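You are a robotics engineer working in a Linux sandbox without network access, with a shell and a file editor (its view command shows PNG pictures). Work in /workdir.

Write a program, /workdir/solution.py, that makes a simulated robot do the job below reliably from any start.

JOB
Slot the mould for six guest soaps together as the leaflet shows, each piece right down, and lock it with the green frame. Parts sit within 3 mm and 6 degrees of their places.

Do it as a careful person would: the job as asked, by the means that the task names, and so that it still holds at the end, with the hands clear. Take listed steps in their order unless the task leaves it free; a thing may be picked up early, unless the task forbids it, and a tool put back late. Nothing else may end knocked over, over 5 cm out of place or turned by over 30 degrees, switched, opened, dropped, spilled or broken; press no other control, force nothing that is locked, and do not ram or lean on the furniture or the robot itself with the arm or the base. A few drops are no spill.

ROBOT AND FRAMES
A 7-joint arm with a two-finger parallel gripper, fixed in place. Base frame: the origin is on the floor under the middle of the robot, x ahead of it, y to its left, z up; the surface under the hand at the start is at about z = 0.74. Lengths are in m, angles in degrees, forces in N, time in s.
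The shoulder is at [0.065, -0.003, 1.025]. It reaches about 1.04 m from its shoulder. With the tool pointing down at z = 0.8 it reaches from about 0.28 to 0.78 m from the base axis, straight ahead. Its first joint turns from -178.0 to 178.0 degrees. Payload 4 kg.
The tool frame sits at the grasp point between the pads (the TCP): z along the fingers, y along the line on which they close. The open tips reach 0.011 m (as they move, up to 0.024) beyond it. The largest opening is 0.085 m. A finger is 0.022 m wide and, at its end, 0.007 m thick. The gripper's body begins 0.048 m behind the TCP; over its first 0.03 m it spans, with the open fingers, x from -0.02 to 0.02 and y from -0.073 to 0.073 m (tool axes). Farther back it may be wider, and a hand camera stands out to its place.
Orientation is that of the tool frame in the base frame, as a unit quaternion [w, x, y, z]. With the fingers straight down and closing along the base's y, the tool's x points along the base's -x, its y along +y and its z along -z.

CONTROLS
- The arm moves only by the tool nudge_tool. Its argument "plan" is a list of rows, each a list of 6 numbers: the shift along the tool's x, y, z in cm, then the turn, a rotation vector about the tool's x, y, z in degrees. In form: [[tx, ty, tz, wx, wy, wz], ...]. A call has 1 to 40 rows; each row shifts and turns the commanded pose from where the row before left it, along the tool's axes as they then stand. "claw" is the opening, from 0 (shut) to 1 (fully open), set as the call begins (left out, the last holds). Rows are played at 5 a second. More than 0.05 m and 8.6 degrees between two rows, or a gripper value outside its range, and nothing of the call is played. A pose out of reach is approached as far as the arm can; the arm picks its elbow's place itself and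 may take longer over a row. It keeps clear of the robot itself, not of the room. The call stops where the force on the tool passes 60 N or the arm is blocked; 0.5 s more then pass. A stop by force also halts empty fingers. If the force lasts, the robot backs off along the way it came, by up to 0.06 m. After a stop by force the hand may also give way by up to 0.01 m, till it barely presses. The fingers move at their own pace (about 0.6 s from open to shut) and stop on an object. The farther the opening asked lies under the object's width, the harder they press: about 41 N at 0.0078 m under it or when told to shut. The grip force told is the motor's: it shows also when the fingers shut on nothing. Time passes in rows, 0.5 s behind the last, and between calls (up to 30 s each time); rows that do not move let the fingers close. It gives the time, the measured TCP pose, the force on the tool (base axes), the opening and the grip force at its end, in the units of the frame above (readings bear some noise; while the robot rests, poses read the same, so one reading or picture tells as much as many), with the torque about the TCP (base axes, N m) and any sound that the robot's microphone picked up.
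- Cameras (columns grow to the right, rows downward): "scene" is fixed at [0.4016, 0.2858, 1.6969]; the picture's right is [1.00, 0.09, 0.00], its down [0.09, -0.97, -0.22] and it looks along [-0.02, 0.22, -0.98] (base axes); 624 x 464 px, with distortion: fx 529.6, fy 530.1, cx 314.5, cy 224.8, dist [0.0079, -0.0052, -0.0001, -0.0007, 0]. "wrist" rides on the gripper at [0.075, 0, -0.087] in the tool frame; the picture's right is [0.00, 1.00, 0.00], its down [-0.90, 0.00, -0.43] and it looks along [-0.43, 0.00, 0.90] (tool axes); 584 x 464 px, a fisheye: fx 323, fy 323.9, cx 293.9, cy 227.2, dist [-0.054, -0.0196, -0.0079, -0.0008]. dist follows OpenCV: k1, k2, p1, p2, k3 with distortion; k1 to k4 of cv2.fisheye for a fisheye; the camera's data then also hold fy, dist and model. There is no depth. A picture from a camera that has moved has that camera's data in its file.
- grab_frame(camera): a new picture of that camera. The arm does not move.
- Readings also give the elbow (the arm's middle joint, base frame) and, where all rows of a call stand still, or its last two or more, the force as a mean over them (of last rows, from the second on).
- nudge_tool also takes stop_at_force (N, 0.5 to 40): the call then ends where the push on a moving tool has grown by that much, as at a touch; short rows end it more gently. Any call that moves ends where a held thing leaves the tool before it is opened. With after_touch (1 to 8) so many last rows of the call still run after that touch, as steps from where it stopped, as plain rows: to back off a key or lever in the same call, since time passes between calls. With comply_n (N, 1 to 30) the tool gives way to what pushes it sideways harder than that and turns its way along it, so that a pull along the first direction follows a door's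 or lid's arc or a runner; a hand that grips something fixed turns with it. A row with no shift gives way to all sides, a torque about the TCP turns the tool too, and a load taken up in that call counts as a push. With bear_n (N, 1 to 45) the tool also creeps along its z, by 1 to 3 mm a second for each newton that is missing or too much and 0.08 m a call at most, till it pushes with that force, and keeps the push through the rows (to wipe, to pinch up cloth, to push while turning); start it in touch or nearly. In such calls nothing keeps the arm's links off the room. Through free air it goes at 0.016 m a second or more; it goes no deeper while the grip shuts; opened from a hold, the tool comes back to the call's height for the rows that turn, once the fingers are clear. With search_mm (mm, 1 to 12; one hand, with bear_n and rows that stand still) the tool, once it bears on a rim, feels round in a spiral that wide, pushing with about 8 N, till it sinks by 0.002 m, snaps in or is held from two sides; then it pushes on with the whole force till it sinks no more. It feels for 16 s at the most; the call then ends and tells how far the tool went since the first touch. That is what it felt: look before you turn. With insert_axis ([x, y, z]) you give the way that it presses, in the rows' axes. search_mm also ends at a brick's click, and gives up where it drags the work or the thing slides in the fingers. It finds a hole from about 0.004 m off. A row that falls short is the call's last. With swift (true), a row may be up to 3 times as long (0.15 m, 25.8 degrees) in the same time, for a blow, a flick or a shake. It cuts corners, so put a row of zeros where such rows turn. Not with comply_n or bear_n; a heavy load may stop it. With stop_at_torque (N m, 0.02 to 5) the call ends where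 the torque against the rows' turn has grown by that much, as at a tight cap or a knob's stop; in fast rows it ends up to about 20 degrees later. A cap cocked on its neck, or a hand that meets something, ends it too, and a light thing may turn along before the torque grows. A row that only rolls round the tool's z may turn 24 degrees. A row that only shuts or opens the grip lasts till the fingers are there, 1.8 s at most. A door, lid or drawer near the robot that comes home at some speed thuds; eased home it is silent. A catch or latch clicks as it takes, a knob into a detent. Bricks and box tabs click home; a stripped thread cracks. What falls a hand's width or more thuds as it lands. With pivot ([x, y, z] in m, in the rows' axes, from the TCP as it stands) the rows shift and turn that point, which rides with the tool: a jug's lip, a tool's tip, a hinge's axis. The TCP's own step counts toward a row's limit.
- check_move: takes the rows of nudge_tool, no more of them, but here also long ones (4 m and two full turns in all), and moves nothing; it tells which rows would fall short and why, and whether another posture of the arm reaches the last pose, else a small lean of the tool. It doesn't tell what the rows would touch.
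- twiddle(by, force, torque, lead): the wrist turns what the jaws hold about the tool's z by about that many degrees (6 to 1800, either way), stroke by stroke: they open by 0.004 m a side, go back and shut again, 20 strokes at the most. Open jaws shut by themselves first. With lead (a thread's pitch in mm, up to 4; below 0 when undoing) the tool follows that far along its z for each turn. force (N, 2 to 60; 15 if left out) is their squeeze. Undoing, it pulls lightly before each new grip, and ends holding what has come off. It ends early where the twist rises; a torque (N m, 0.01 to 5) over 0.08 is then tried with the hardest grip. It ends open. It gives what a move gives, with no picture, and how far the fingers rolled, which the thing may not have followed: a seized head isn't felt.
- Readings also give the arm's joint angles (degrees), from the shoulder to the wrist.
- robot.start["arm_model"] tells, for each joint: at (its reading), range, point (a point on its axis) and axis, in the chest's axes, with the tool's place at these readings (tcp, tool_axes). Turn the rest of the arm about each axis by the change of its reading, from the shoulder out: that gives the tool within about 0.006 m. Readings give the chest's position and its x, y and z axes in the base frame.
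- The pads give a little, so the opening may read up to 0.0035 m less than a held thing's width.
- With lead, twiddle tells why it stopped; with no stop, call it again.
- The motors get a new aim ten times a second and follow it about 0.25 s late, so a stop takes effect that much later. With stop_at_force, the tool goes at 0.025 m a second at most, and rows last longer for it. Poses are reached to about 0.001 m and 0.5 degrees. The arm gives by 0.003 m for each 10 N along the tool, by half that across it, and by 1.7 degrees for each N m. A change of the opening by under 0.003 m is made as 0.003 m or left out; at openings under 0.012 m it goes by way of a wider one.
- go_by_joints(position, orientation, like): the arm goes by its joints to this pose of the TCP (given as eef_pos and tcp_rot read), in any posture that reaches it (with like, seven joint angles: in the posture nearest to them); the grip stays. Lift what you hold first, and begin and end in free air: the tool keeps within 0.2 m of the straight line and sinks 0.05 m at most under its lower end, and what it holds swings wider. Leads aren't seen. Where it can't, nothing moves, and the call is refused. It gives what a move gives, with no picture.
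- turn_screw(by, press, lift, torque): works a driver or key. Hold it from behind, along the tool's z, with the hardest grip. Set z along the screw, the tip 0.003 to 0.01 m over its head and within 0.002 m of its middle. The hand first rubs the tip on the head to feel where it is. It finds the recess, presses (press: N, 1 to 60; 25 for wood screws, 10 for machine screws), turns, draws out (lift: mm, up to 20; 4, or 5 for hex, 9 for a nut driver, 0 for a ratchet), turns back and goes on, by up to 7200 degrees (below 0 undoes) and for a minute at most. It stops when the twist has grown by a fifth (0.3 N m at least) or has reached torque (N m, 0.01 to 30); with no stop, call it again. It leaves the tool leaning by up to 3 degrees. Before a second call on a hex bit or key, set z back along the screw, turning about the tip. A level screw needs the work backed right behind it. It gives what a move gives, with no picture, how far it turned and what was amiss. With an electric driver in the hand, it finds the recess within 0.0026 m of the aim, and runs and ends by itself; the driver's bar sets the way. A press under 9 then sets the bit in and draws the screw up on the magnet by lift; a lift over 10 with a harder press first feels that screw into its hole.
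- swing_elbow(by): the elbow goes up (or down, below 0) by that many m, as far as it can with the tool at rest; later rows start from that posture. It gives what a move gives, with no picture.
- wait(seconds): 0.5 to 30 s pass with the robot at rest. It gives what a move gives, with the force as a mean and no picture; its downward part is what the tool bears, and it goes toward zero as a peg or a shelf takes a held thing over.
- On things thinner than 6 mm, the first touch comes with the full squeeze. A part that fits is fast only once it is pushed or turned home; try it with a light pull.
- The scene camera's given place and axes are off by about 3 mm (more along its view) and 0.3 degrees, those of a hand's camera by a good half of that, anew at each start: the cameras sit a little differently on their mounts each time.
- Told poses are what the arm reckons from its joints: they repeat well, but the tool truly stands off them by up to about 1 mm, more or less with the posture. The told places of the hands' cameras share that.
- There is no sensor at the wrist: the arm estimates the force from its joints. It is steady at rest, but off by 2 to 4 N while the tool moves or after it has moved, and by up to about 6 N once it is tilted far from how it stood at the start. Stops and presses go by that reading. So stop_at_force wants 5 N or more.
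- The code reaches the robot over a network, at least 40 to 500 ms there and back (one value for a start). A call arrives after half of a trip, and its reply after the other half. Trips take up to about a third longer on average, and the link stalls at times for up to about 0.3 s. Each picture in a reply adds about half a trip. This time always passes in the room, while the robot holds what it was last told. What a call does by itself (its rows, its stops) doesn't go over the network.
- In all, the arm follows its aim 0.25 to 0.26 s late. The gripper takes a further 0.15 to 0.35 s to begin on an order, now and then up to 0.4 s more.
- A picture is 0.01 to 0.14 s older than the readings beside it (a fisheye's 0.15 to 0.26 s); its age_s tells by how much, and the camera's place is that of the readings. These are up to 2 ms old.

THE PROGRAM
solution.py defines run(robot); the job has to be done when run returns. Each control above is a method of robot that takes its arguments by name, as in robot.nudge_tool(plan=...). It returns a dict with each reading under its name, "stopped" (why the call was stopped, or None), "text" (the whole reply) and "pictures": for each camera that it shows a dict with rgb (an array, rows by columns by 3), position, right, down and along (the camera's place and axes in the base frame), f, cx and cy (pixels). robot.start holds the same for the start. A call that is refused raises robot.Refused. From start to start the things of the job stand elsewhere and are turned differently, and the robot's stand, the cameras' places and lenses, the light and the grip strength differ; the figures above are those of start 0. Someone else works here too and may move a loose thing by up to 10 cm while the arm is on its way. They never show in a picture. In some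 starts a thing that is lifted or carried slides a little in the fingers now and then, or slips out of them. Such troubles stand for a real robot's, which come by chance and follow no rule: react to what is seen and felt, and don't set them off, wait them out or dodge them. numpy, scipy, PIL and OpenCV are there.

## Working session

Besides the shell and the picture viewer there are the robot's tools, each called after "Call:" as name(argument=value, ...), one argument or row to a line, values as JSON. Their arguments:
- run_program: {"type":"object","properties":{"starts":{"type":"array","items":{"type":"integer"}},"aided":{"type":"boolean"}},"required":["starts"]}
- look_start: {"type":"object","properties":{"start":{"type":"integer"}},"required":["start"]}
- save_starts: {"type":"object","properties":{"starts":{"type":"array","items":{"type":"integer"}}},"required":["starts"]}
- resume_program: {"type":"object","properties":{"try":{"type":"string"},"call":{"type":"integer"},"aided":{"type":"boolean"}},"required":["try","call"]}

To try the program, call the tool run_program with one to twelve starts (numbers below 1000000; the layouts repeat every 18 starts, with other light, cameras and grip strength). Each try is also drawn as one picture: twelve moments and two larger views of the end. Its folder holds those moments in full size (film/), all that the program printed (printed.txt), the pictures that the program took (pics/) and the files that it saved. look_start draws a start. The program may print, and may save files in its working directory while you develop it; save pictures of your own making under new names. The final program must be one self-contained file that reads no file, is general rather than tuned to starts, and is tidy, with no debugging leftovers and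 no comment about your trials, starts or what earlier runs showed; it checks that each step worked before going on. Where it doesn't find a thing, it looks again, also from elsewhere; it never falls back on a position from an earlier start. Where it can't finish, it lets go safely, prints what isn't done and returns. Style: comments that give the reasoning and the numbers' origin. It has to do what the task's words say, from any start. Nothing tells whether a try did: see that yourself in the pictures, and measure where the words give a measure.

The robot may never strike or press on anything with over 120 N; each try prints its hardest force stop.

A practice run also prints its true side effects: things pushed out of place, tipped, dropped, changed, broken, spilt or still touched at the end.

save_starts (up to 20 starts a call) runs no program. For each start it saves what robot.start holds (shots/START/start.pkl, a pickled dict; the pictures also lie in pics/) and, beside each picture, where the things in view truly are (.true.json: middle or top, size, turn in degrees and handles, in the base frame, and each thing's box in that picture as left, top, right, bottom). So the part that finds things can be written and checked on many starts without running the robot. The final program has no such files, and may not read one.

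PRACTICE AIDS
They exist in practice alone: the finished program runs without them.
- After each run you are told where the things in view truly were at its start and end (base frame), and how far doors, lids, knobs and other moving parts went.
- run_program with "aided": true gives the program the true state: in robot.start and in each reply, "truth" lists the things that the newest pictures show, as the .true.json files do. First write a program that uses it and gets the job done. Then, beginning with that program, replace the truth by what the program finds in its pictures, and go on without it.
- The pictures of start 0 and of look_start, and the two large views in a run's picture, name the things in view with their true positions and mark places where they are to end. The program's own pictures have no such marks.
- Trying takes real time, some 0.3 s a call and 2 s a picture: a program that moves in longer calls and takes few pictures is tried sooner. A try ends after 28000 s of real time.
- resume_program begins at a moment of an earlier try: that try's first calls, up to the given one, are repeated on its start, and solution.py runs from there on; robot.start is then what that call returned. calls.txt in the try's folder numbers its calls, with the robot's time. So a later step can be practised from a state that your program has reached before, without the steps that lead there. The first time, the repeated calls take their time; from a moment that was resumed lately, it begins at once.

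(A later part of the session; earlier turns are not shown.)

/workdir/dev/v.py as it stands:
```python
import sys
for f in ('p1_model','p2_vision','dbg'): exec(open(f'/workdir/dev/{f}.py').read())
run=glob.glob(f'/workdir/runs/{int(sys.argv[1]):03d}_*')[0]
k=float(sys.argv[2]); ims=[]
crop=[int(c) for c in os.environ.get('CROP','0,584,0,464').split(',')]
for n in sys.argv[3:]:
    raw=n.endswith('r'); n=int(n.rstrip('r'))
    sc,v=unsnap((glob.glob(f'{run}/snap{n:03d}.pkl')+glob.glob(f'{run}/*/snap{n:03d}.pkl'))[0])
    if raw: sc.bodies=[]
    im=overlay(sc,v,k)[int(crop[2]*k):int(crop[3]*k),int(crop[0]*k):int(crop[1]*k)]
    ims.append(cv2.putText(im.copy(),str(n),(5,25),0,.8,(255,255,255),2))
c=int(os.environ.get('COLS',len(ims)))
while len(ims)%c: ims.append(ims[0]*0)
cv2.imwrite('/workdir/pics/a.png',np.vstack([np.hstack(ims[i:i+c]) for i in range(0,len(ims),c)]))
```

```bash
cd /workdir; cat dev/p4_job.py
```

```text
# ---------------------------------------------------------------- the job

class Fit:
    """How a kind of piece is held and how it enters the mould; lengths are given in mm.

    grips: places for the TCP; thickness: what the pads close on; half: how far its ends are from its
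    middle; rims: heights over its seat at which it can be caught; lead: how far it is shifted lengthwise
    to bring one end clear; guide and marks: the parts that receive it, and where.
    """

    def __init__(self, grips, thickness, half, rims, lead, guide=None, marks=(), turns=(0, 180), lean=0,
                 slides=spread(4, 0, 4, 0, 3, 0), leeway=spread(1, 0.7, 0.5, 0.05, 0.5, 0.3)):
        self.slides, self.leeway = slides, leeway
        self.grips, self.guide, self.turns, self.lean = grips, guide, turns, lean
        self.thickness, self.half, self.lead = thickness * MM, half * MM, lead * MM
        self.rims, self.marks = np.multiply(rims, MM), np.multiply(marks, MM)


FITS = {
    # The pads span the ledge; only one way round do the grooves face inwards.
    SIDE: Fit([pose(0, -0.0025, 0.055)], 12.8, 99.8, [8], 0.8, turns=(0,)),
    END: Fit([pose(z=0.045)], 7.6, 44.7, [47], 0.6, SIDE, [(44.7, 0, 47), (-44.7, 0, 47)]),
    SHORT: Fit([pose(z=0.045)], 3.9, 44.7, [47], 0.6, SIDE, [(44.7, 0, 47), (-44.7, 0, 47)]),
    LONG: Fit([pose(z=0.045)], 3.9, 84.2, [47, 23], 0.4, SHORT, [(29, 0, 35), (-29, 0, 35)], lean=15),
    # Held by a tab, so high that the inner finger stays above the mould's end. It fits round the mould,
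    # so it is shifted the other way.
    FRAME: Fit([pose(s * 0.1059, 0, 0.037, yaw=90) for s in (1, -1)], 9.6, 101.1, [10], -0.8, SIDE,
               [(x, y, 10) for x in (100, -100) for y in (50, -50)],
               slides=spread(0, 4, 4, 3, 0, 0), leeway=spread(0.7, 2, 4, 2, 2, 0.5)),
}

# The leaflet's steps 2 to 6, with the seats in the base's axes.
STEPS = [(SIDE, [pose(yaw=a) @ pose(0, -0.0464, 0.008) for a in (0, 180)]),
         (END, [pose(x, 0, 0.016, yaw=90) for x in (0.089, -0.089)]),
         (SHORT, [pose(x, 0, 0.016, yaw=90) for x in (0.029, -0.029)]),
         (LONG, [pose(z=0.016)]),
         (FRAME, [pose(z=0.053)])]

OPEN = 0.026          # leaves 6 mm round the thickest grip and still fits into a cell of the mould
SPARE = 0.014         # of the arm's length is kept in hand, so that the elbow never locks straight
ON_TABLE = spread(5, 5, 0.4, 0.1, 0.1, 3)
IN_RACK = spread(3, 3, 0.5, 0.5, 0.1, 1)
IN_MOULD = spread(0.5, 0.5, 0.15, 0.7, 0.1, 0.4)


class Unfinished(Exception):
    pass


class Dropped(Exception):
    pass


def level(T, z):
    return pose(T[0, 3], T[1, 3], z, yaw=heading(T))


def stance(half, shift, across, heights):
    """A piece's pose over its seat from a lengthwise shift and the y and z of its ends, first end first."""
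    return pose(shift, np.mean(across), np.mean(heights), yaw=(across[0] - across[1]) / (2 * half) / DEG,
                pitch=(heights[1] - heights[0]) / (2 * half) / DEG)


class Job:
    def __init__(self, robot):
        self.arm, self.scene = Arm(robot), Scene()
        origin = pose(z=TABLE_Z)
        self.base, self.frame = Body(BASE, origin), Body(FRAME, origin)
        long_rack, short_rack = Body(LONG_RACK, origin), Body(SHORT_RACK, origin)
        self.racks = [long_rack, short_rack]
        self.pieces = [Body(shape, pose(0, y, 0.006), long_rack)
                       for shape, y in ((SIDE, 0), (SIDE, -0.044), (LONG, 0.044))]
        self.pieces += [Body(shape, pose(x, y, 0.006), short_rack)
                        for shape, y in ((END, -0.023), (SHORT, 0.023)) for x in (0.061, -0.061)]
        self.pieces.append(self.frame)
        self.scene.bodies = [self.base] + self.racks + self.pieces
        self.seats = {}
        self.held = self.hold = None
        self.vantage = 0

    # ------------------------------------------------------------ looking

    def family(self, body):
        return [b for b in self.scene.bodies if body in b.chain()]

    def beliefs(self, body):
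        """How far a thing on the table, and each piece seated in it, may stand from where it was last seen."""
        free = {body: (ON_TABLE, level(body.local, TABLE_Z))}
        for piece, seat in self.seats.items():
            if piece.parent is body:
                free[piece] = (IN_MOULD, level(piece.local, seat[2, 3]))
        return free

    def settle(self, view, body, reach=6, turn=2.5, least=0.5):
        """Fit a thing that lies within reach (mm) and turn of its last place; tells whether it is there."""
        before = {b: b.local for b in self.family(body)}
        self.scene.search(view, body, spread(reach, reach, 0, 0, 0, turn))
        self.scene.fit([view], {body: self.beliefs(body)[body]}, radii=(4, 3))
        self.scene.fit([view], self.beliefs(body), radii=(2.5, 2, 1.5, 1.5))
        share = self.scene.match(view, [b for b in before if b not in self.racks])
        say("   settle", body.shape.name, "match %.2f" % share, "moved", mmdeg(gap(before[body], body.local)))  #DBG
        snap(self, view, "settle")  #DBG
        if share < least:
            for b, local in before.items():
                b.local = local
        return share >= least

    def overhead(self, T, height=0.16, turn=0):
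        """A tool pose from which the hand camera looks down on this place, from its far side."""
        way = T[:2, 3] - self.arm.shoulder[:2]
        facing = np.degrees(np.arctan2(way[1], way[0])) + turn
        return self.arm.within_reach(pose(*T[:2, 3], TABLE_Z + height, yaw=facing) @ FLIP)

    def views(self):
        """Pictures of the whole work place: from where the arm is, then with the arm out to either side."""
        fixed = self.arm.look("scene")
        yield fixed
        eye, along = fixed.told[:3, 3], fixed.told[:3, 2]
        x, y, _ = eye + along * (TABLE_Z - eye[2]) / along[2] - self.arm.shoulder
        for swing in (-30, 30, 0):
            self.arm.travel(pose(*self.arm.shoulder[:2], TABLE_Z + 0.28, yaw=np.arctan2(y, x) / DEG + swing)
                            @ pose(x=0.45, pitch=-25) @ FLIP)
            yield self.arm.look("scene")
            yield self.arm.look()

    def find(self, body):
        """Find a thing anywhere on the table by its colours, and make sure of it by its edges from close by."""
        for view in self.views():
            for score, place in self.scene.sweep(view, body, count=2):
                say("   sweep", body.shape.name, "%.2f" % score, place[:2, 3], "%.0f" % heading(place))  #DBG
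                if score > 0.2 and np.linalg.norm(place[:2, 3] - self.arm.shoulder[:2]) < 0.85:
                    body.local = place
                    self.arm.travel(self.overhead(place))
                    if self.settle(self.arm.look(), body, reach=14, turn=5):
                        return
        raise Unfinished(f"the {body.shape.name} was not found")

    def calibrate(self):
        """Fit the hand camera's seat: only with the right one does the base stay put as the hand turns."""
        for _ in range(3):
            views = []
            for turn in (-90, 0, 90):
                self.arm.travel(self.overhead(self.base.local, 0.14, turn))
                views.append(self.arm.look())
            if self.settle(views[1], self.base):
                self.scene.fit(views, self.beliefs(self.base), radii=(7, 5, 4, 3, 2, 1.5, 1.5),
                               mount=spread(2, 2, 2, 0.2, 0.2, 0.2), slack=spread(*[0.15] * 3, *[0.02] * 3))
                say("mount", mmdeg(self.scene.mount), [round(self.scene.match(v, [self.base]), 2) for v in views])  #DBG
                if min(self.scene.match(view, [self.base]) for view in views) > 0.6:
                    return
            self.scene.mount = np.zeros(6)
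            self.find(self.base)
        raise Unfinished("the hand camera's pictures of the base do not agree")

    def take_stock(self, rack):
        """Find a rack, then each piece in it by itself, and which way round it stands."""
        self.find(rack)
        view = self.arm.look()
        for piece in self.family(rack)[1:]:
            place, tries = piece.world(), []
            piece.parent = None
            for turn in (0, 180) if piece.shape is SIDE else (0,):
                piece.local = place @ pose(yaw=turn)
                self.scene.search(view, piece, spread(6, 2, 0, 0, 0, 0.7))
                self.scene.fit([view], {piece: IN_RACK})
                tries.append((self.scene.match(view, [piece]), piece.local))
            piece.local = max(tries, key=lambda t: t[0])[1]
            say("   stock", piece.shape.name, [round(t[0], 2) for t in tries], mmdeg(gap(place, piece.local)), vs_truth(self, piece))  #DBG
        snap(self, view, "stock")  #DBG

    # ------------------------------------------------------------ planning

    def strain(self, T):
        """0 for a tool pose that is easily reached; grows by 1 for each mm or degree too far."""
        return max(0, SPARE - self.arm.spare(T)) / MM + max(0, abs(self.arm.swivel(T)) - 150)

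    def holds(self, shape):
        """Tool poses on a piece, with their lean: leaning about the closing line lends the arm reach."""
        return [(grip @ pose(yaw=turn, pitch=lean) @ FLIP, lean) for grip in FITS[shape].grips
                for turn in (0, 180) for lean in (0, 5, -5, 10, -10, 15, -15)]

    def plan(self, piece, seats):
        """The hold on a piece and the seat for it that strain the arm least and turn the hand least."""
        fit, options = FITS[piece.shape], []
        for hold, lean in self.holds(piece.shape):
            start = raised(piece.world() @ hold, 0.04)
            for seat in seats:
                for turn in fit.turns:
                    end = raised(self.base.local @ seat @ pose(yaw=turn) @ hold, fit.rims[0] + 0.015)
                    swivels = self.arm.swivel(start), self.arm.swivel(end)
                    cost = (5 * (self.strain(start) + self.strain(end)) + abs(lean - fit.lean)
                            + 0.01 * (abs(swivels[0] - swivels[1]) + abs(swivels[0])))
                    options.append((cost, hold, seat @ pose(yaw=turn)))
        return min(options, key=lambda o: o[0])

    def free_seats(self, shape):
        taken = [seat[:3, 3] for piece, seat in self.seats.items() if piece.shape is shape]
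        return [seat for kind, seats in STEPS if kind is shape for seat in seats
                if all(np.linalg.norm(seat[:3, 3] - t) > 0.01 for t in taken)]

    def out_of_reach(self, place):
        """The worst strain that the empty seats would ask for with the base at this place."""
        return max([0] + [min(self.strain(raised(place @ seat @ hold, FITS[shape].rims[0] + 0.015))
                              for hold, lean in self.holds(shape) if lean == 0)
                          for shape, _ in STEPS for seat in self.free_seats(shape)])

    def room(self, body, shift, others):
        """The least gap in plan between a thing and the others as it is shifted over the table."""
        points = np.vstack([apply(pose(*shift * share) @ body.world(), body.shape.points[::4]) for share in (0.5, 1)])
        gaps = [np.inf]
        for other in others:
            there = apply(inv(other.world()), points)[:, :2]
            gaps.append(np.maximum(other.shape.low[:2] - there, there - other.shape.high[:2]).max(1).min())
        return min(gaps)

    def shifts(self):
        """Shifts over the table towards the robot, shortest first."""
        way = self.arm.shoulder[:2] - self.base.local[:2, 3]
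        inward = np.arctan2(way[1], way[0])
        return [length * np.array([np.cos(inward + a * DEG), np.sin(inward + a * DEG)])
                for length in np.arange(0.005, 0.2, 0.005) for a in (0, 12, -12, 25, -25, 40, -40, 55, -55)]

    def bring_near(self):
        """Draw the mould in by its first side till every seat is within reach, the frame out of its way."""
        if self.out_of_reach(self.base.local) < 2:
            return
        fixed = [b for b in self.scene.bodies if b.chain()[-1] not in (self.base, self.frame)]
        shift = next((s for s in self.shifts() if self.room(self.base, s, fixed) > 4 * MM
                      and self.out_of_reach(pose(*s) @ self.base.local) == 0), None)
        if shift is None:
            raise Unfinished("the mould is out of reach and hemmed in")
        say("bring near", shift * 1e3, "room to frame %.3f" % self.room(self.base, shift, [self.frame]))  #DBG
        if self.room(self.base, shift, [self.frame]) < 4 * MM:
            drawn = Body(BASE, pose(*shift) @ self.base.local)
            aside = next((s for s in self.shifts() if self.room(self.frame, s, fixed) > 3 * MM
                          and self.room(Body(FRAME, pose(*s) @ self.frame.local), 0 * s, [drawn]) > 10 * MM), shift)
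            self.slide(self.frame, aside)
        sides = [p for p in self.seats if p.shape is SIDE]
        self.slide(min(sides, key=lambda p: np.linalg.norm(p.world()[:3, 3] - self.arm.shoulder)), shift)

    def slide(self, handle, shift):
        """Grip a piece where it stands and draw it, with what it is seated in, over the table."""
        thing = handle.chain()[-1]
        hold = min(self.holds(handle.shape), key=lambda h: abs(h[1]) + 0.01 * abs(self.arm.swivel(handle.world() @ h[0]))
                   + 5 * self.strain(raised(handle.world() @ h[0], 0.04)))[0]
        if self.close_on(handle, hold):
            start = self.arm.tool
            self.arm.move(pose(*shift) @ self.arm.aim, step=0.005, stop_at_force=20)
            thing.local = pose(*(self.arm.tool - start)[:2, 3]) @ thing.local
            self.let_go()
            if not self.settle(self.arm.look(), thing, turn=5):
                self.find(thing)

    # ------------------------------------------------------------ handling

    def spot(self, view, piece):
        """Fit a piece that is about to be gripped; tells whether it stands where it was last seen."""
        if piece.parent is self.base:
            return self.settle(view, self.base)
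        if piece is self.frame:
            return self.settle(view, piece)
        before = piece.local
        self.scene.search(view, piece, spread(5, 3, 0, 0, 0, 1))
        self.scene.fit([view], {piece: (IN_RACK, level(piece.local, before[2, 3]))})
        share = self.scene.match(view, [piece])
        say("   spot", piece.shape.name, "match %.2f" % share, mmdeg(gap(before, piece.local)), vs_truth(self, piece))  #DBG
        snap(self, view, "spot")  #DBG
        return share > 0.4

    def close_on(self, piece, hold):
        """Look at a piece from just above, go down and shut the fingers; tells whether they hold it."""
        self.arm.travel(raised(piece.world() @ hold, 0.04), claw=OPEN / 0.085)
        if not self.spot(self.arm.look(), piece):
            if piece.chain()[-1] not in (self.base, self.frame):
                raise Unfinished(f"a {piece.shape.name} has left its rack")
            self.find(piece.chain()[-1])
            return False
        grasp = piece.world() @ hold
        self.arm.move(raised(grasp, 0.03))
        self.arm.trim()
        if self.arm.move(grasp, step=0.005, stop_at_force=10):
            self.arm.grip(0)
            say("   width %.4f" % self.arm.opening, self.arm.reading["grip_force"], self.arm.reading["wrist_force"])  #DBG
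            if self.gripping(piece):
                return True
        self.let_go()
        return False

    def gripping(self, piece):
        return -3.5 * MM < self.arm.opening - FITS[piece.shape].thickness < 2 * MM

    def let_go(self):
        self.arm.grip(OPEN)
        self.arm.move(raised(self.arm.aim, 0.045), step=0.015)

    def pick(self, piece, hold):
        if not self.close_on(piece, hold):
            return False
        # The pads square the piece up between them; within their plane it stays as it stood.
        self.seats.pop(piece, None)
        self.held, self.hold = piece, inv(inv(hold) @ twist(gap(inv(hold), inv(self.arm.tool) @ piece.world())
                                                            * FITS[piece.shape].slides.astype(bool)))
        piece.parent, piece.local = HAND, inv(self.hold)
        if not self.arm.move(raised(self.arm.aim, 0.025), step=0.008):
            raise Dropped
        return True

    def watch_held(self, view):
        """Fit the held piece. The pads fix it across the closing line; within their plane it may slide."""
        piece = self.held
        if not self.gripping(piece):
            raise Dropped
        limits, leeway = FITS[piece.shape].slides, FITS[piece.shape].leeway
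        piece.local = inv(self.hold)
        self.scene.fit([view], {piece: leeway}, radii=(3, 2, 1.5, 1.5))
        share, kept = self.scene.match(view, [piece]), piece.local
        if share < 0.6:
            for scale in (2, 1):
                self.scene.search(view, piece, scale * limits)
            self.scene.fit([view], {piece: leeway}, radii=(3, 2, 1.5, 1.5))
            say("   SLID? %.2f %.2f" % (share, self.scene.match(view, [piece])), mmdeg(gap(kept, piece.local)))  #DBG
            if self.scene.match(view, [piece]) < share + 0.15:
                piece.local = kept
        slid = gap(inv(self.hold), piece.local) * (limits > 0)
        if (np.abs(slid) > limits / 3).any():
            self.hold = inv(inv(self.hold) @ twist(slid))
        say("   held match %.2f" % self.scene.match(view, [piece]), mmdeg(gap(inv(self.hold), piece.local)), "w %.4f" % self.arm.opening, self.scene.swells)  #DBG

    def gate(self, piece, seat):
        """The seat, moved to where the parts that receive the piece really stand."""
        fit = FITS[piece.shape]
        if fit.guide is None:
            return seat
        guides = [p for p in self.seats if p.shape is fit.guide]
        drift = []
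        for mark in apply(seat, fit.marks):
            guide = min(guides, key=lambda p: np.linalg.norm(self.seats[p][:2, 3] - mark[:2]))
            drift.append(apply(inv(seat) @ guide.local @ inv(self.seats[guide]), mark)[:2])
        drift = np.array(drift) - fit.marks[:, :2]
        turn = (drift[:, 1] @ fit.marks[:, 0]) / (fit.marks[:, 0] @ fit.marks[:, 0])
        return seat @ pose(*drift.mean(0), yaw=turn / DEG)

    def insert(self, piece, seat):
        """Lower the held piece into its seat; tells whether it got there.

        Nothing is chamfered and the play is under a millimetre, about the arm's own step. So the piece
        goes in one end first, that end shifted clear of its wall; then it is shifted back to bring the
        other end clear, and levelled. Each of these steps is a light touch that a picture checks. If the
        piece was caught on a rim, it is lifted and tried again a little to one side.
        """
        fit = FITS[piece.shape]
        rim = fit.rims[0]
        # The end that the camera sees best goes first.
        lead_end = pose(yaw=0 if (self.hold @ CAMERA)[0, 3] > 0 else 180)
        tips = np.array([[fit.half, 0, 0], [-fit.half, 0, 0]])

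        def tool_at(shift, across, heights):
            return (self.base.local @ self.gate(piece, seat) @ lead_end
                    @ stance(fit.half, shift, across, heights) @ lead_end @ inv(piece.local))

        def ends(tag=""):
            view = self.arm.look()
            self.watch_held(view)
            if not self.settle(view, self.base, reach=4, turn=1.5, least=0.55 if tag == "hover" else 0.2):
                return None
            there = inv(self.base.local @ self.gate(piece, seat) @ lead_end) @ piece.world(view.tool) @ lead_end
            say(tag, "x %.2f" % (there[0, 3] * 1e3), "y", apply(there, tips)[:, 1] * 1e3, "z", apply(there, tips)[:, 2] * 1e3, "F", self.arm.reading["wrist_force"], "gate", mmdeg(gap(seat, self.gate(piece, seat)))[[0, 1, 5]])  #DBG
            return apply(there, tips)

        for _ in range(4):
            self.arm.travel(tool_at(0, (0, 0), (rim + 0.025,) * 2), pivot=piece.local)
            if ends("hover") is not None:
                break
            self.find(self.base)
        else:
            return False
        clear, deep = 2 * MM, -3.5 * MM
        stages = [(-fit.lead, (1, 1), (rim + clear, rim + 2 * clear - deep), (rim + deep, rim + clear)),
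                  (fit.lead, (0, 1), (rim + deep, rim + clear), (rim + deep, rim + deep))]
        stages += [(0, (1, 1), (r + clear,) * 2, (r + deep,) * 2) for r in fit.rims[1:]]
        self.arm.move(tool_at(stages[0][0], (0, 0), stages[0][2]), step=0.005, stop_at_force=10)
        self.arm.trim()
        if ends("above") is None:
            return False
        for shift, dithered, before, after in stages:
            for n, (along, across) in enumerate(DITHER):
                aside = np.multiply(dithered, across * MM)
                offset = shift + along * MM * (np.sign(shift) or 1)
                self.arm.move(tool_at(offset, aside, before), step=0.004, stop_at_force=12)
                self.arm.move(tool_at(offset, aside, after), step=0.0015, stop_at_force=10)
                seen = ends(f"PECK {piece.shape.name} {np.array(after) * 1e3} try {n}")
                if seen is None:
                    return False
                if (seen[:, 2] < np.array(after) + 2.3 * MM).all():
                    break
                self.arm.move(raised(self.arm.aim, 0.002))
            else:
                return False
        self.arm.move(tool_at(0, (0, 0), after), step=0.002)
        self.arm.move(tool_at(0, (0, 0), (4 * MM, 4 * MM)), step=0.004, stop_at_force=12)
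        self.arm.move(tool_at(0, (0, 0), (-MM, -MM)), step=0.0015, stop_at_force=12)
        seen = ends("HOME")
        return seen is not None and (seen[:, 2] < 3 * MM).all()

    def is_home(self, piece):
        """Look at a piece from aside and tell whether it stands right down in its seat."""
        seat = self.seats[piece]
        self.arm.travel(self.arm.within_reach(pose(z=TABLE_Z + 0.15 - self.arm.aim[2, 3]) @ self.arm.aim
                                              @ pose(y=0.06 * np.sign((inv(self.arm.aim) @ self.base.local)[1, 3] or 1))))
        view = self.arm.look()
        self.settle(view, self.base)
        self.scene.fit([view], {piece: spread(2, 2, 3, 2, 2, 1)})
        say("CHECK", piece.shape.name, "match %.2f" % self.scene.match(view, [piece]), mmdeg(gap(seat, piece.local)), vs_truth(self, piece))  #DBG
        snap(self, view, "check")  #DBG
        return True

    def fit_next(self, shape):
        loose = [p for p in self.pieces if p.shape is shape and p not in self.seats]
        for _ in range(5):
            if self.seats:
                self.bring_near()
            (cost, hold, seat), piece = min(((self.plan(p, self.free_seats(shape)), p) for p in loose),
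                                            key=lambda o: o[0][0])
            say("==", shape.name, "cost %.1f" % cost, "clock", self.arm.reading["clock"])  #DBG
            if not self.pick(piece, hold):
                continue
            if not self.insert(piece, seat):
                raise Unfinished(f"a {shape.name} did not go in")
            piece.local, piece.parent = inv(self.base.local) @ piece.world(self.arm.tool), self.base
            self.seats[piece], self.held = seat, None
            self.let_go()
            if self.is_home(piece):
                return
        raise Unfinished(f"a {shape.name} could not be gripped")

    def do(self):
        self.arm.straighten()
        self.arm.grip(OPEN)
        self.find(self.base)
        self.calibrate()
        self.find(self.frame)
        for rack in self.racks:
            self.take_stock(rack)
        for shape, seats in STEPS:
            for _ in seats:
                self.fit_next(shape)
        self.arm.move(self.arm.within_reach(raised(self.arm.aim, 0.05)))


DITHER = [(0, 0), (0, 0), (0.4, 0.6), (0.4, -0.6), (0.8, 0), (-0.6, 0), (0.8, 1.2), (0.8, -1.2), (1.4, 0.3), (1.4, -0.3)]


def run(robot):
    job = Job(robot)
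    try:
        job.do()
    except Unfinished as reason:
        print("Not done:", reason)
    except Dropped:
        print("DROPPED", job.arm.reading["text"])
        job.arm.look("scene"); job.arm.look()
```

```bash
cd /workdir; cat runs/014_start4/printed.txt | cut -c1-220 | grep -v "landed\|snap" | tail -90; ls runs/014_start4 | head -30
```

```text
   width 0.0129 32.6 [1.6, -0.3, 1.6]
   held match 0.89 [ 1.09  0.2   0.17 -0.01  0.13 -0.09] w 0.0129 [0.07]
   settle base match 0.99 moved [ 0.33 -0.1   0.26  0.17  0.04 -0.05]
hover x -1.96 y [1.   0.04] z [34.06 32.9 ] F [0.3, 0.0, 0.6] gate [0. 0. 0.]
   held match 0.87 [ 1.05  0.2   0.22 -0.02  0.15 -0.11] w 0.0129 [0.06]
   settle base match 0.96 moved [-0.42  0.3  -0.05  0.01 -0.04 -0.03]
above x -1.61 y [1.13 1.61] z [10.9  15.62] F [0.0, 0.3, 1.3] gate [0. 0. 0.]
   held match 0.89 [ 0.93  0.25  0.31 -0.03  0.39 -0.34] w 0.0129 [0.04]
   settle base match 0.95 moved [ 0.18  0.03 -0.09  0.02  0.08  0.03]
PECK side [ 4.5 10. ] try 0 x -0.48 y [0.07 1.04] z [ 6.66 10.41] F [-1.6, -0.1, 4.3] gate [0. 0. 0.]
   held match 0.86 [ 0.92  0.22  0.27 -0.02  0.39 -0.16] w 0.0129 [0.06]
   settle base match 0.82 moved [-0.28 -1.24  0.24 -0.02 -0.06  0.02]
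PECK side [4.5 4.5] try 0 x 0.18 y [-0.48 -0.63] z [3.82 4.16] F [-2.6, 0.2, 1.4] gate [0. 0. 0.]
   held match 0.83 [ 0.76  0.21  0.4  -0.02  0.39 -0.15] w 0.0129 [0.05]
   settle base match 0.94 moved [ 0.5  -1.86 -0.05  0.02  0.04  0.05]
HOME x 0.07 y [-0.42 -0.54] z [-0.37  0.03] F [-1.5, 0.5, 2.3] gate [0. 0. 0.]
   settle base match 0.94 moved [-0.34 -0.2   0.35 -0.11  0.06  0.01]
CHECK side match 0.80 [ 0.05 -0.26 -0.75 -0.13  0.1  -0.12] 
== side cost 1.4 clock 110.2
   spot side match 0.87 [ 0.14  0.67 -0.19  0.84 -0.07  0.03] 
   width 0.0129 32.8 [-0.5, -1.2, 1.3]
   SLID? 0.26 0.86 [ 1.09  0.02 -0.44 -0.01  0.05  0.01]
   held match 0.86 [ 0.    0.25  0.   -0.02 -0.   -0.03] w 0.0129 [0.05]
   settle base match 0.78 moved [ 0.18  0.1  -0.55  0.04 -0.07  0.08]
hover x -0.73 y [-2.04 -2.34] z [33.59 34.82] F [-0.8, -1.6, 0.5] gate [0. 0. 0.]
   held match 0.83 [-0.07  0.22  0.04 -0.02  0.1  -0.08] w 0.0129 [0.05]
   settle base match 0.74 moved [ 0.01  0.13 -0.12 -0.01 -0.05 -0.02]
above x -0.28 y [-2.16 -2.37] z [10.57 15.22] F [0.9, -0.4, 0.8] gate [0. 0. 0.]
   held match 0.83 [-0.13  0.24  0.   -0.01  0.18 -0.06] w 0.0129 [0.05]
   settle base match 0.74 moved [ 0.05  0.09 -0.    0.01  0.01 -0.03]
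PECK side [ 4.5 10. ] try 0 x -0.52 y [-1.06 -1.6 ] z [ 4.1  10.28] F [-0.3, -0.4, 0.3] gate [0. 0. 0.]
   held match 0.83 [-0.08  0.25  0.05 -0.02  0.11 -0.13] w 0.0129 [0.04]
   settle base match 0.70 moved [ 0.33 -0.09  0.13  0.    0.   -0.03]
PECK side [4.5 4.5] try 0 x 0.37 y [-1.33 -1.29] z [4.01 5.39] F [0.4, -1.4, 1.0] gate [0. 0. 0.]
   held match 0.90 [-0.12  0.23 -0.02 -0.02  0.2  -0.15] w 0.0129 [0.04]
   settle base match 0.74 moved [ 0.08 -0.22 -0.28 -0.02 -0.03  0.02]
HOME x 0.49 y [-1.31 -1.1 ] z [-0.18  0.3 ] F [-0.2, -0.5, 2.5] gate [0. 0. 0.]
   settle base match 0.91 moved [-0.47 -0.11 -0.27 -0.01 -0.15  0.02]
CHECK side match 0.95 [-1.47  0.72 -0.58  0.79  0.64 -0.3 ] 
== end cost 0.4 clock 156.4
   spot end match 0.80 [-0.05 -0.24 -0.13 -0.13 -0.06 -0.03] 
   width 0.0079 32.9 [0.9, -1.1, 1.3]
   SLID? 0.54 0.52 [-0.22  0.01  0.25  0.    1.18  0.01]
   held match 0.54 [-0.    0.07  0.    0.    0.   -0.17] w 0.0079 [0.06]
   settle base match 0.88 moved [ 0.33  0.1   0.53  0.02  0.17 -0.11]
hover x -0.28 y [1.   0.57] z [70.81 70.58] F [1.4, -1.0, 1.9] gate [-0.17 -0.16 -0.55]
   SLID? 0.52 0.53 [-0.11 -0.03  0.16 -0.    0.79 -0.07]
   held match 0.52 [ 0.27  0.05 -0.27 -0.   -0.04 -0.19] w 0.0079 [0.06]
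   settle base match 0.83 moved [-0.34 -0.16  0.16 -0.04  0.05  0.07]
above x 0.06 y [0.98 0.64] z [48.26 54.03] F [1.2, 0.1, 0.7] gate [-0.31 -0.02 -0.57]
   SLID? 0.42 0.63 [-7.26 -0.02  4.61  0.   -4.47 -0.01]
   held match 0.63 [-0.    0.08  0.   -0.01 -0.   -0.14] w 0.0079 [-0.01]
   settle base match 0.84 moved [ 0.08 -0.23 -0.27  0.02  0.03  0.03]
PECK end [43.5 49. ] try 0 x 8.32 y [0.15 0.27] z [44.5  57.22] F [-0.1, 0.6, 0.8] gate [-0.47 -0.32 -0.26]
   held match 0.60 [ 0.62  0.15  0.5  -0.   -0.6  -0.12] w 0.0079 [-0.03]
   settle base match 0.87 moved [ 0.29  0.31  0.14  0.03 -0.06 -0.22]
PECK end [43.5 49. ] try 1 x 1.55 y [0.77 0.59] z [47.63 54.58] F [-0.7, 0.6, 7.1] gate [-0.57  0.04 -0.39]
   SLID? 0.45 0.56 [ 1.29  0.   -0.43 -0.   -1.3  -0.01]
   held match 0.45 [ 0.43  0.17  0.36 -0.   -0.11 -0.14] w 0.0079 [-0.01]
   settle base match 0.84 moved [-0.1  -0.02  0.17 -0.02  0.04  0.17]
PECK end [43.5 49. ] try 2 x 1.15 y [0.64 0.82] z [47.78 53.12] F [0.1, -0.3, 6.9] gate [-0.08  0.01 -0.33]
   SLID? 0.47 0.57 [ 1.26 -0.   -0.48  0.   -1.25 -0.01]
   held match 0.47 [ 0.8   0.16  0.28 -0.   -0.44 -0.13] w 0.0079 [-0.02]
   settle base match 0.90 moved [-0.06  0.14 -0.08  0.01 -0.03 -0.1 ]
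PECK end [43.5 49. ] try 3 x 0.60 y [-0.47 -0.25] z [47.15 53.2 ] F [-0.4, 0.2, 6.0] gate [-0.79 -0.03 -0.21]
   SLID? 0.51 0.60 [ 0.39  0.    0.5   0.   -0.5  -0.02]
   held match 0.51 [ 0.75  0.16 -0.02 -0.   -0.32 -0.14] w 0.0079 [-0.03]
   settle base match 0.88 moved [ 0.02  0.25 -0.06  0.    0.01  0.  ]
PECK end [43.5 49. ] try 4 x 0.82 y [0.33 0.46] z [46.99 52.86] F [-0.7, -0.2, 6.6] gate [-0.78  0.05 -0.24]
   SLID? 0.50 0.64 [ 2.13 -0.   -0.69  0.   -2.14 -0.02]
   held match 0.50 [ 0.36  0.17  0.01 -0.    0.08 -0.12] w 0.0079 [-0.01]
   settle base match 0.90 moved [ 0.07 -0.37 -0.14  0.02  0.02  0.12]
PECK end [43.5 49. ] try 5 x 2.20 y [0.15 0.54] z [46.94 52.14] F [-0.6, 0.1, 7.6] gate [-0.36  0.03 -0.19]
   SLID? 0.51 0.60 [ 0.17 -0.01  1.47  0.   -0.43 -0.04]
   held match 0.51 [ 0.34  0.15  0.01 -0.    0.08 -0.11] w 0.0079 [-0.06]
   settle base match 0.92 moved [-0.02 -0.1   0.1  -0.02  0.01 -0.08]
PECK end [43.5 49. ] try 6 x 0.93 y [1.66 1.13] z [46.58 52.12] F [-0.1, 0.8, 6.9] gate [-0.6   0.15 -0.21]
   SLID? 0.50 0.54 [ 2.    0.04 -0.45 -0.   -2.04  0.08]
   held match 0.50 [ 0.47  0.16  0.02 -0.    0.11 -0.13] w 0.0079 [0.]
   settle base match 0.86 moved [-0.19  0.02  0.08  0.01  0.01  0.07]
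PECK end [43.5 49. ] try 7 x 1.28 y [-1.01 -0.71] z [46.27 51.9 ] F [-0.2, 1.1, 5.4] gate [-0.29  0.06 -0.27]
   SLID? 0.49 0.53 [-0.11 -0.    1.59  0.   -0.15 -0.05]
   held match 0.49 [ 0.41  0.15  0.02 -0.    0.1  -0.11] w 0.0079 [-0.06]
   settle base match 0.90 moved [ 0.    0.05 -0.04  0.01 -0.04  0.03]
PECK end [43.5 49. ] try 8 x 0.30 y [-0.19  0.27] z [46.28 51.92] F [0.8, 1.2, 5.1] gate [-0.51 -0.05 -0.16]
   SLID? 0.50 0.52 [ 1.24 -0.    0.53  0.   -1.37 -0.02]
   held match 0.50 [ 0.44  0.15  0.02 -0.    0.1  -0.1 ] w 0.0079 [-0.03]
   settle base match 0.89 moved [ 0.02 -0.07  0.09 -0.01 -0.01  0.01]
PECK end [43.5 49. ] try 9 x 0.54 y [-0.1   0.33] z [46.11 51.8 ] F [0.7, 0.4, 6.7] gate [-0.39 -0.02 -0.19]
Not done: a end did not go in
calls.txt
film
film.png
pics
printed.txt
snap001.pkl
snap002.pkl
snap003.pkl
snap004.pkl
snap005.pkl
snap006.pkl
snap007.pkl
snap008.pkl
snap009.pkl
snap010.pkl
snap011.pkl
snap012.pkl
snap013.pkl
snap014.pkl
snap015.pkl
snap016.pkl
snap017.pkl
snap018.pkl
snap019.pkl
snap020.pkl
snap021.pkl
snap022.pkl
snap023.pkl
snap024.pkl
snap025.pkl
```

View /workdir/start0/pics/000_scene.png

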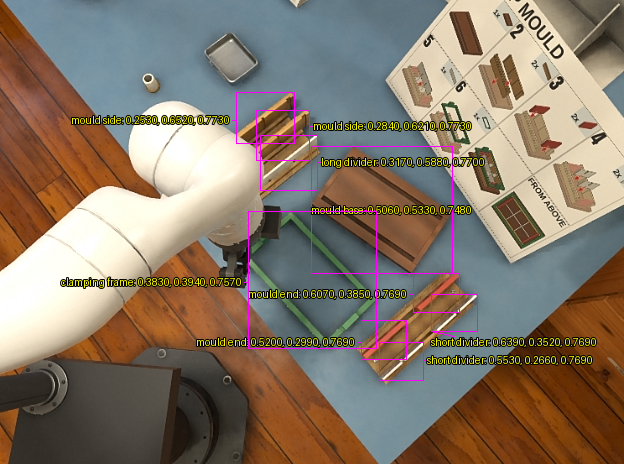

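```bash
cd /workdir; sed -i "s|run=glob.glob(f'/workdir/runs/{int(sys.argv\[1\]):03d}_\*')\[0\]|run=glob.glob('/workdir/runs/'+(sys.argv[1] if '_' in sys.argv[1] else '%03d_*'%int(sys.argv[1])))[0]|" dev/v.py; grep -n "snap\|PECK\|hover\|above" runs/014_start4/printed.txt | tail -32 | cut -c1-100; COLS=2 python3 dev/v.py 014_start4 1.6 27r 27 30r 30
```

```text
99:      [snap 19]
100:PECK side [ 4.5 10. ] try 0 x -0.52 y [-1.06 -1.6 ] z [ 4.1  10.28] F [-0.3, -0.4, 0.3] gate [0.
105:      [snap 20]
106:PECK side [4.5 4.5] try 0 x 0.37 y [-1.33 -1.29] z [4.01 5.39] F [0.4, -1.4, 1.0] gate [0. 0. 0.
112:      [snap 21]
117:      [snap 22]
119:      [snap 23]
123:      [snap 24]
132:      [snap 25]
133:hover x -0.28 y [1.   0.57] z [70.81 70.58] F [1.4, -1.0, 1.9] gate [-0.17 -0.16 -0.55]
138:      [snap 26]
139:above x 0.06 y [0.98 0.64] z [48.26 54.03] F [1.2, 0.1, 0.7] gate [-0.31 -0.02 -0.57]
145:      [snap 27]
146:PECK end [43.5 49. ] try 0 x 8.32 y [0.15 0.27] z [44.5  57.22] F [-0.1, 0.6, 0.8] gate [-0.47 -
152:      [snap 28]
153:PECK end [43.5 49. ] try 1 x 1.55 y [0.77 0.59] z [47.63 54.58] F [-0.7, 0.6, 7.1] gate [-0.57  
160:      [snap 29]
161:PECK end [43.5 49. ] try 2 x 1.15 y [0.64 0.82] z [47.78 53.12] F [0.1, -0.3, 6.9] gate [-0.08  
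168:      [snap 30]
169:PECK end [43.5 49. ] try 3 x 0.60 y [-0.47 -0.25] z [47.15 53.2 ] F [-0.4, 0.2, 6.0] gate [-0.79
176:      [snap 31]
177:PECK end [43.5 49. ] try 4 x 0.82 y [0.33 0.46] z [46.99 52.86] F [-0.7, -0.2, 6.6] gate [-0.78 
184:      [snap 32]
185:PECK end [43.5 49. ] try 5 x 2.20 y [0.15 0.54] z [46.94 52.14] F [-0.6, 0.1, 7.6] gate [-0.36  
192:      [snap 33]
193:PECK end [43.5 49. ] try 6 x 0.93 y [1.66 1.13] z [46.58 52.12] F [-0.1, 0.8, 6.9] gate [-0.6   
200:      [snap 34]
201:PECK end [43.5 49. ] try 7 x 1.28 y [-1.01 -0.71] z [46.27 51.9 ] F [-0.2, 1.1, 5.4] gate [-0.29
208:      [snap 35]
209:PECK end [43.5 49. ] try 8 x 0.30 y [-0.19  0.27] z [46.28 51.92] F [0.8, 1.2, 5.1] gate [-0.51 
216:      [snap 36]
217:PECK end [43.5 49. ] try 9 x 0.54 y [-0.1   0.33] z [46.11 51.8 ] F [0.7, 0.4, 6.7] gate [-0.39 
```

View /workdir/pics/a.png

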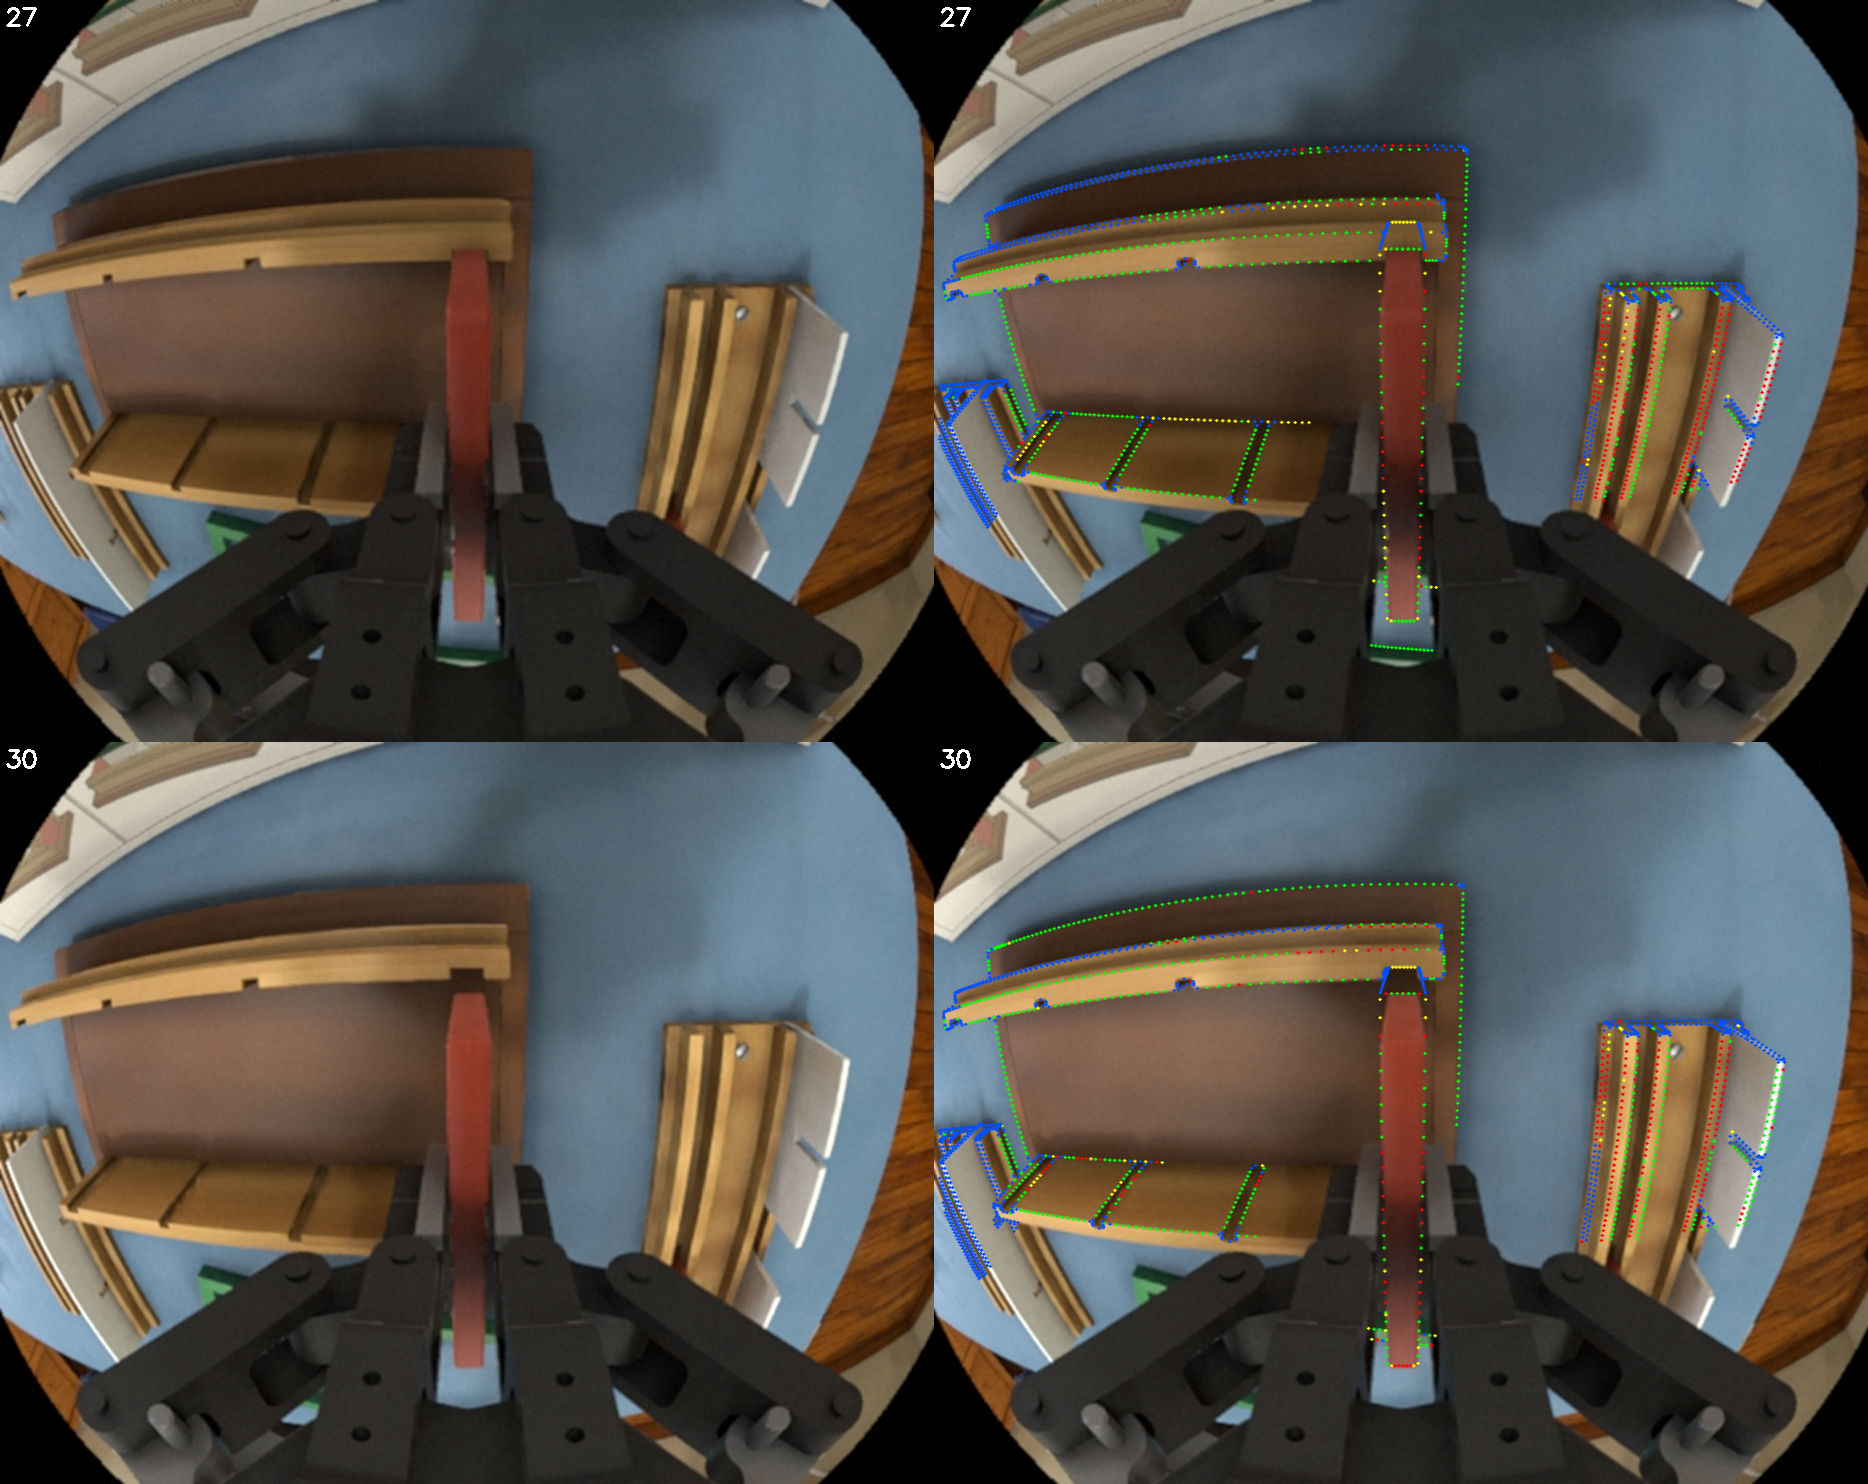

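```bash
cd /workdir; COLS=2 python3 dev/v.py 014_start4 1.6 19r 19; grep -h "SLID\|slid" runs/01[0-3]*/printed.txt runs/014_start13/printed.txt | cut -c1-150 | head -20; python3 -c "
import json,glob
f=glob.glob('shots/0/pics/*scene*.true.json')[0]
d=json.load(open(f)); print(json.dumps(d)[:900])"
```

```text
   SLID? 0.18 0.71 [-0.36 -0.03 -6.58  0.   -0.39 -0.07]
{"time_s": 0.0, "things": [{"name": "mould base", "centre": [0.506, 0.533, 0.748], "size": [0.22, 0.136, 0.016], "yaw": -31.0, "tilt": 0, "foot_top_z": [0.74, 0.756], "box": [311, 146, 452, 273]}, {"name": "mould side", "centre": [0.253, 0.652, 0.773], "size": [0.2, 0.013, 0.055], "yaw": -135.0, "tilt": 0, "foot_top_z": [0.746, 0.801], "box": [236, 92, 294, 143]}, {"name": "mould side", "centre": [0.284, 0.621, 0.773], "size": [0.2, 0.013, 0.055], "yaw": -135.0, "tilt": 0, "foot_top_z": [0.746, 0.801], "box": [256, 110, 309, 160]}, {"name": "mould end", "centre": [0.52, 0.299, 0.769], "size": [0.008, 0.09, 0.047], "yaw": -45.0, "tilt": 0, "foot_top_z": [0.746, 0.793], "box": [361, 320, 406, 359]}, {"name": "mould end", "centre": [0.607, 0.385, 0.769], "size": [0.008, 0.09, 0.047], "yaw": -45.0, "tilt": 0, "foot_top_z": [0.746, 0.793], "box": [413, 273, 459, 312]}, {"name": "short divider
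```

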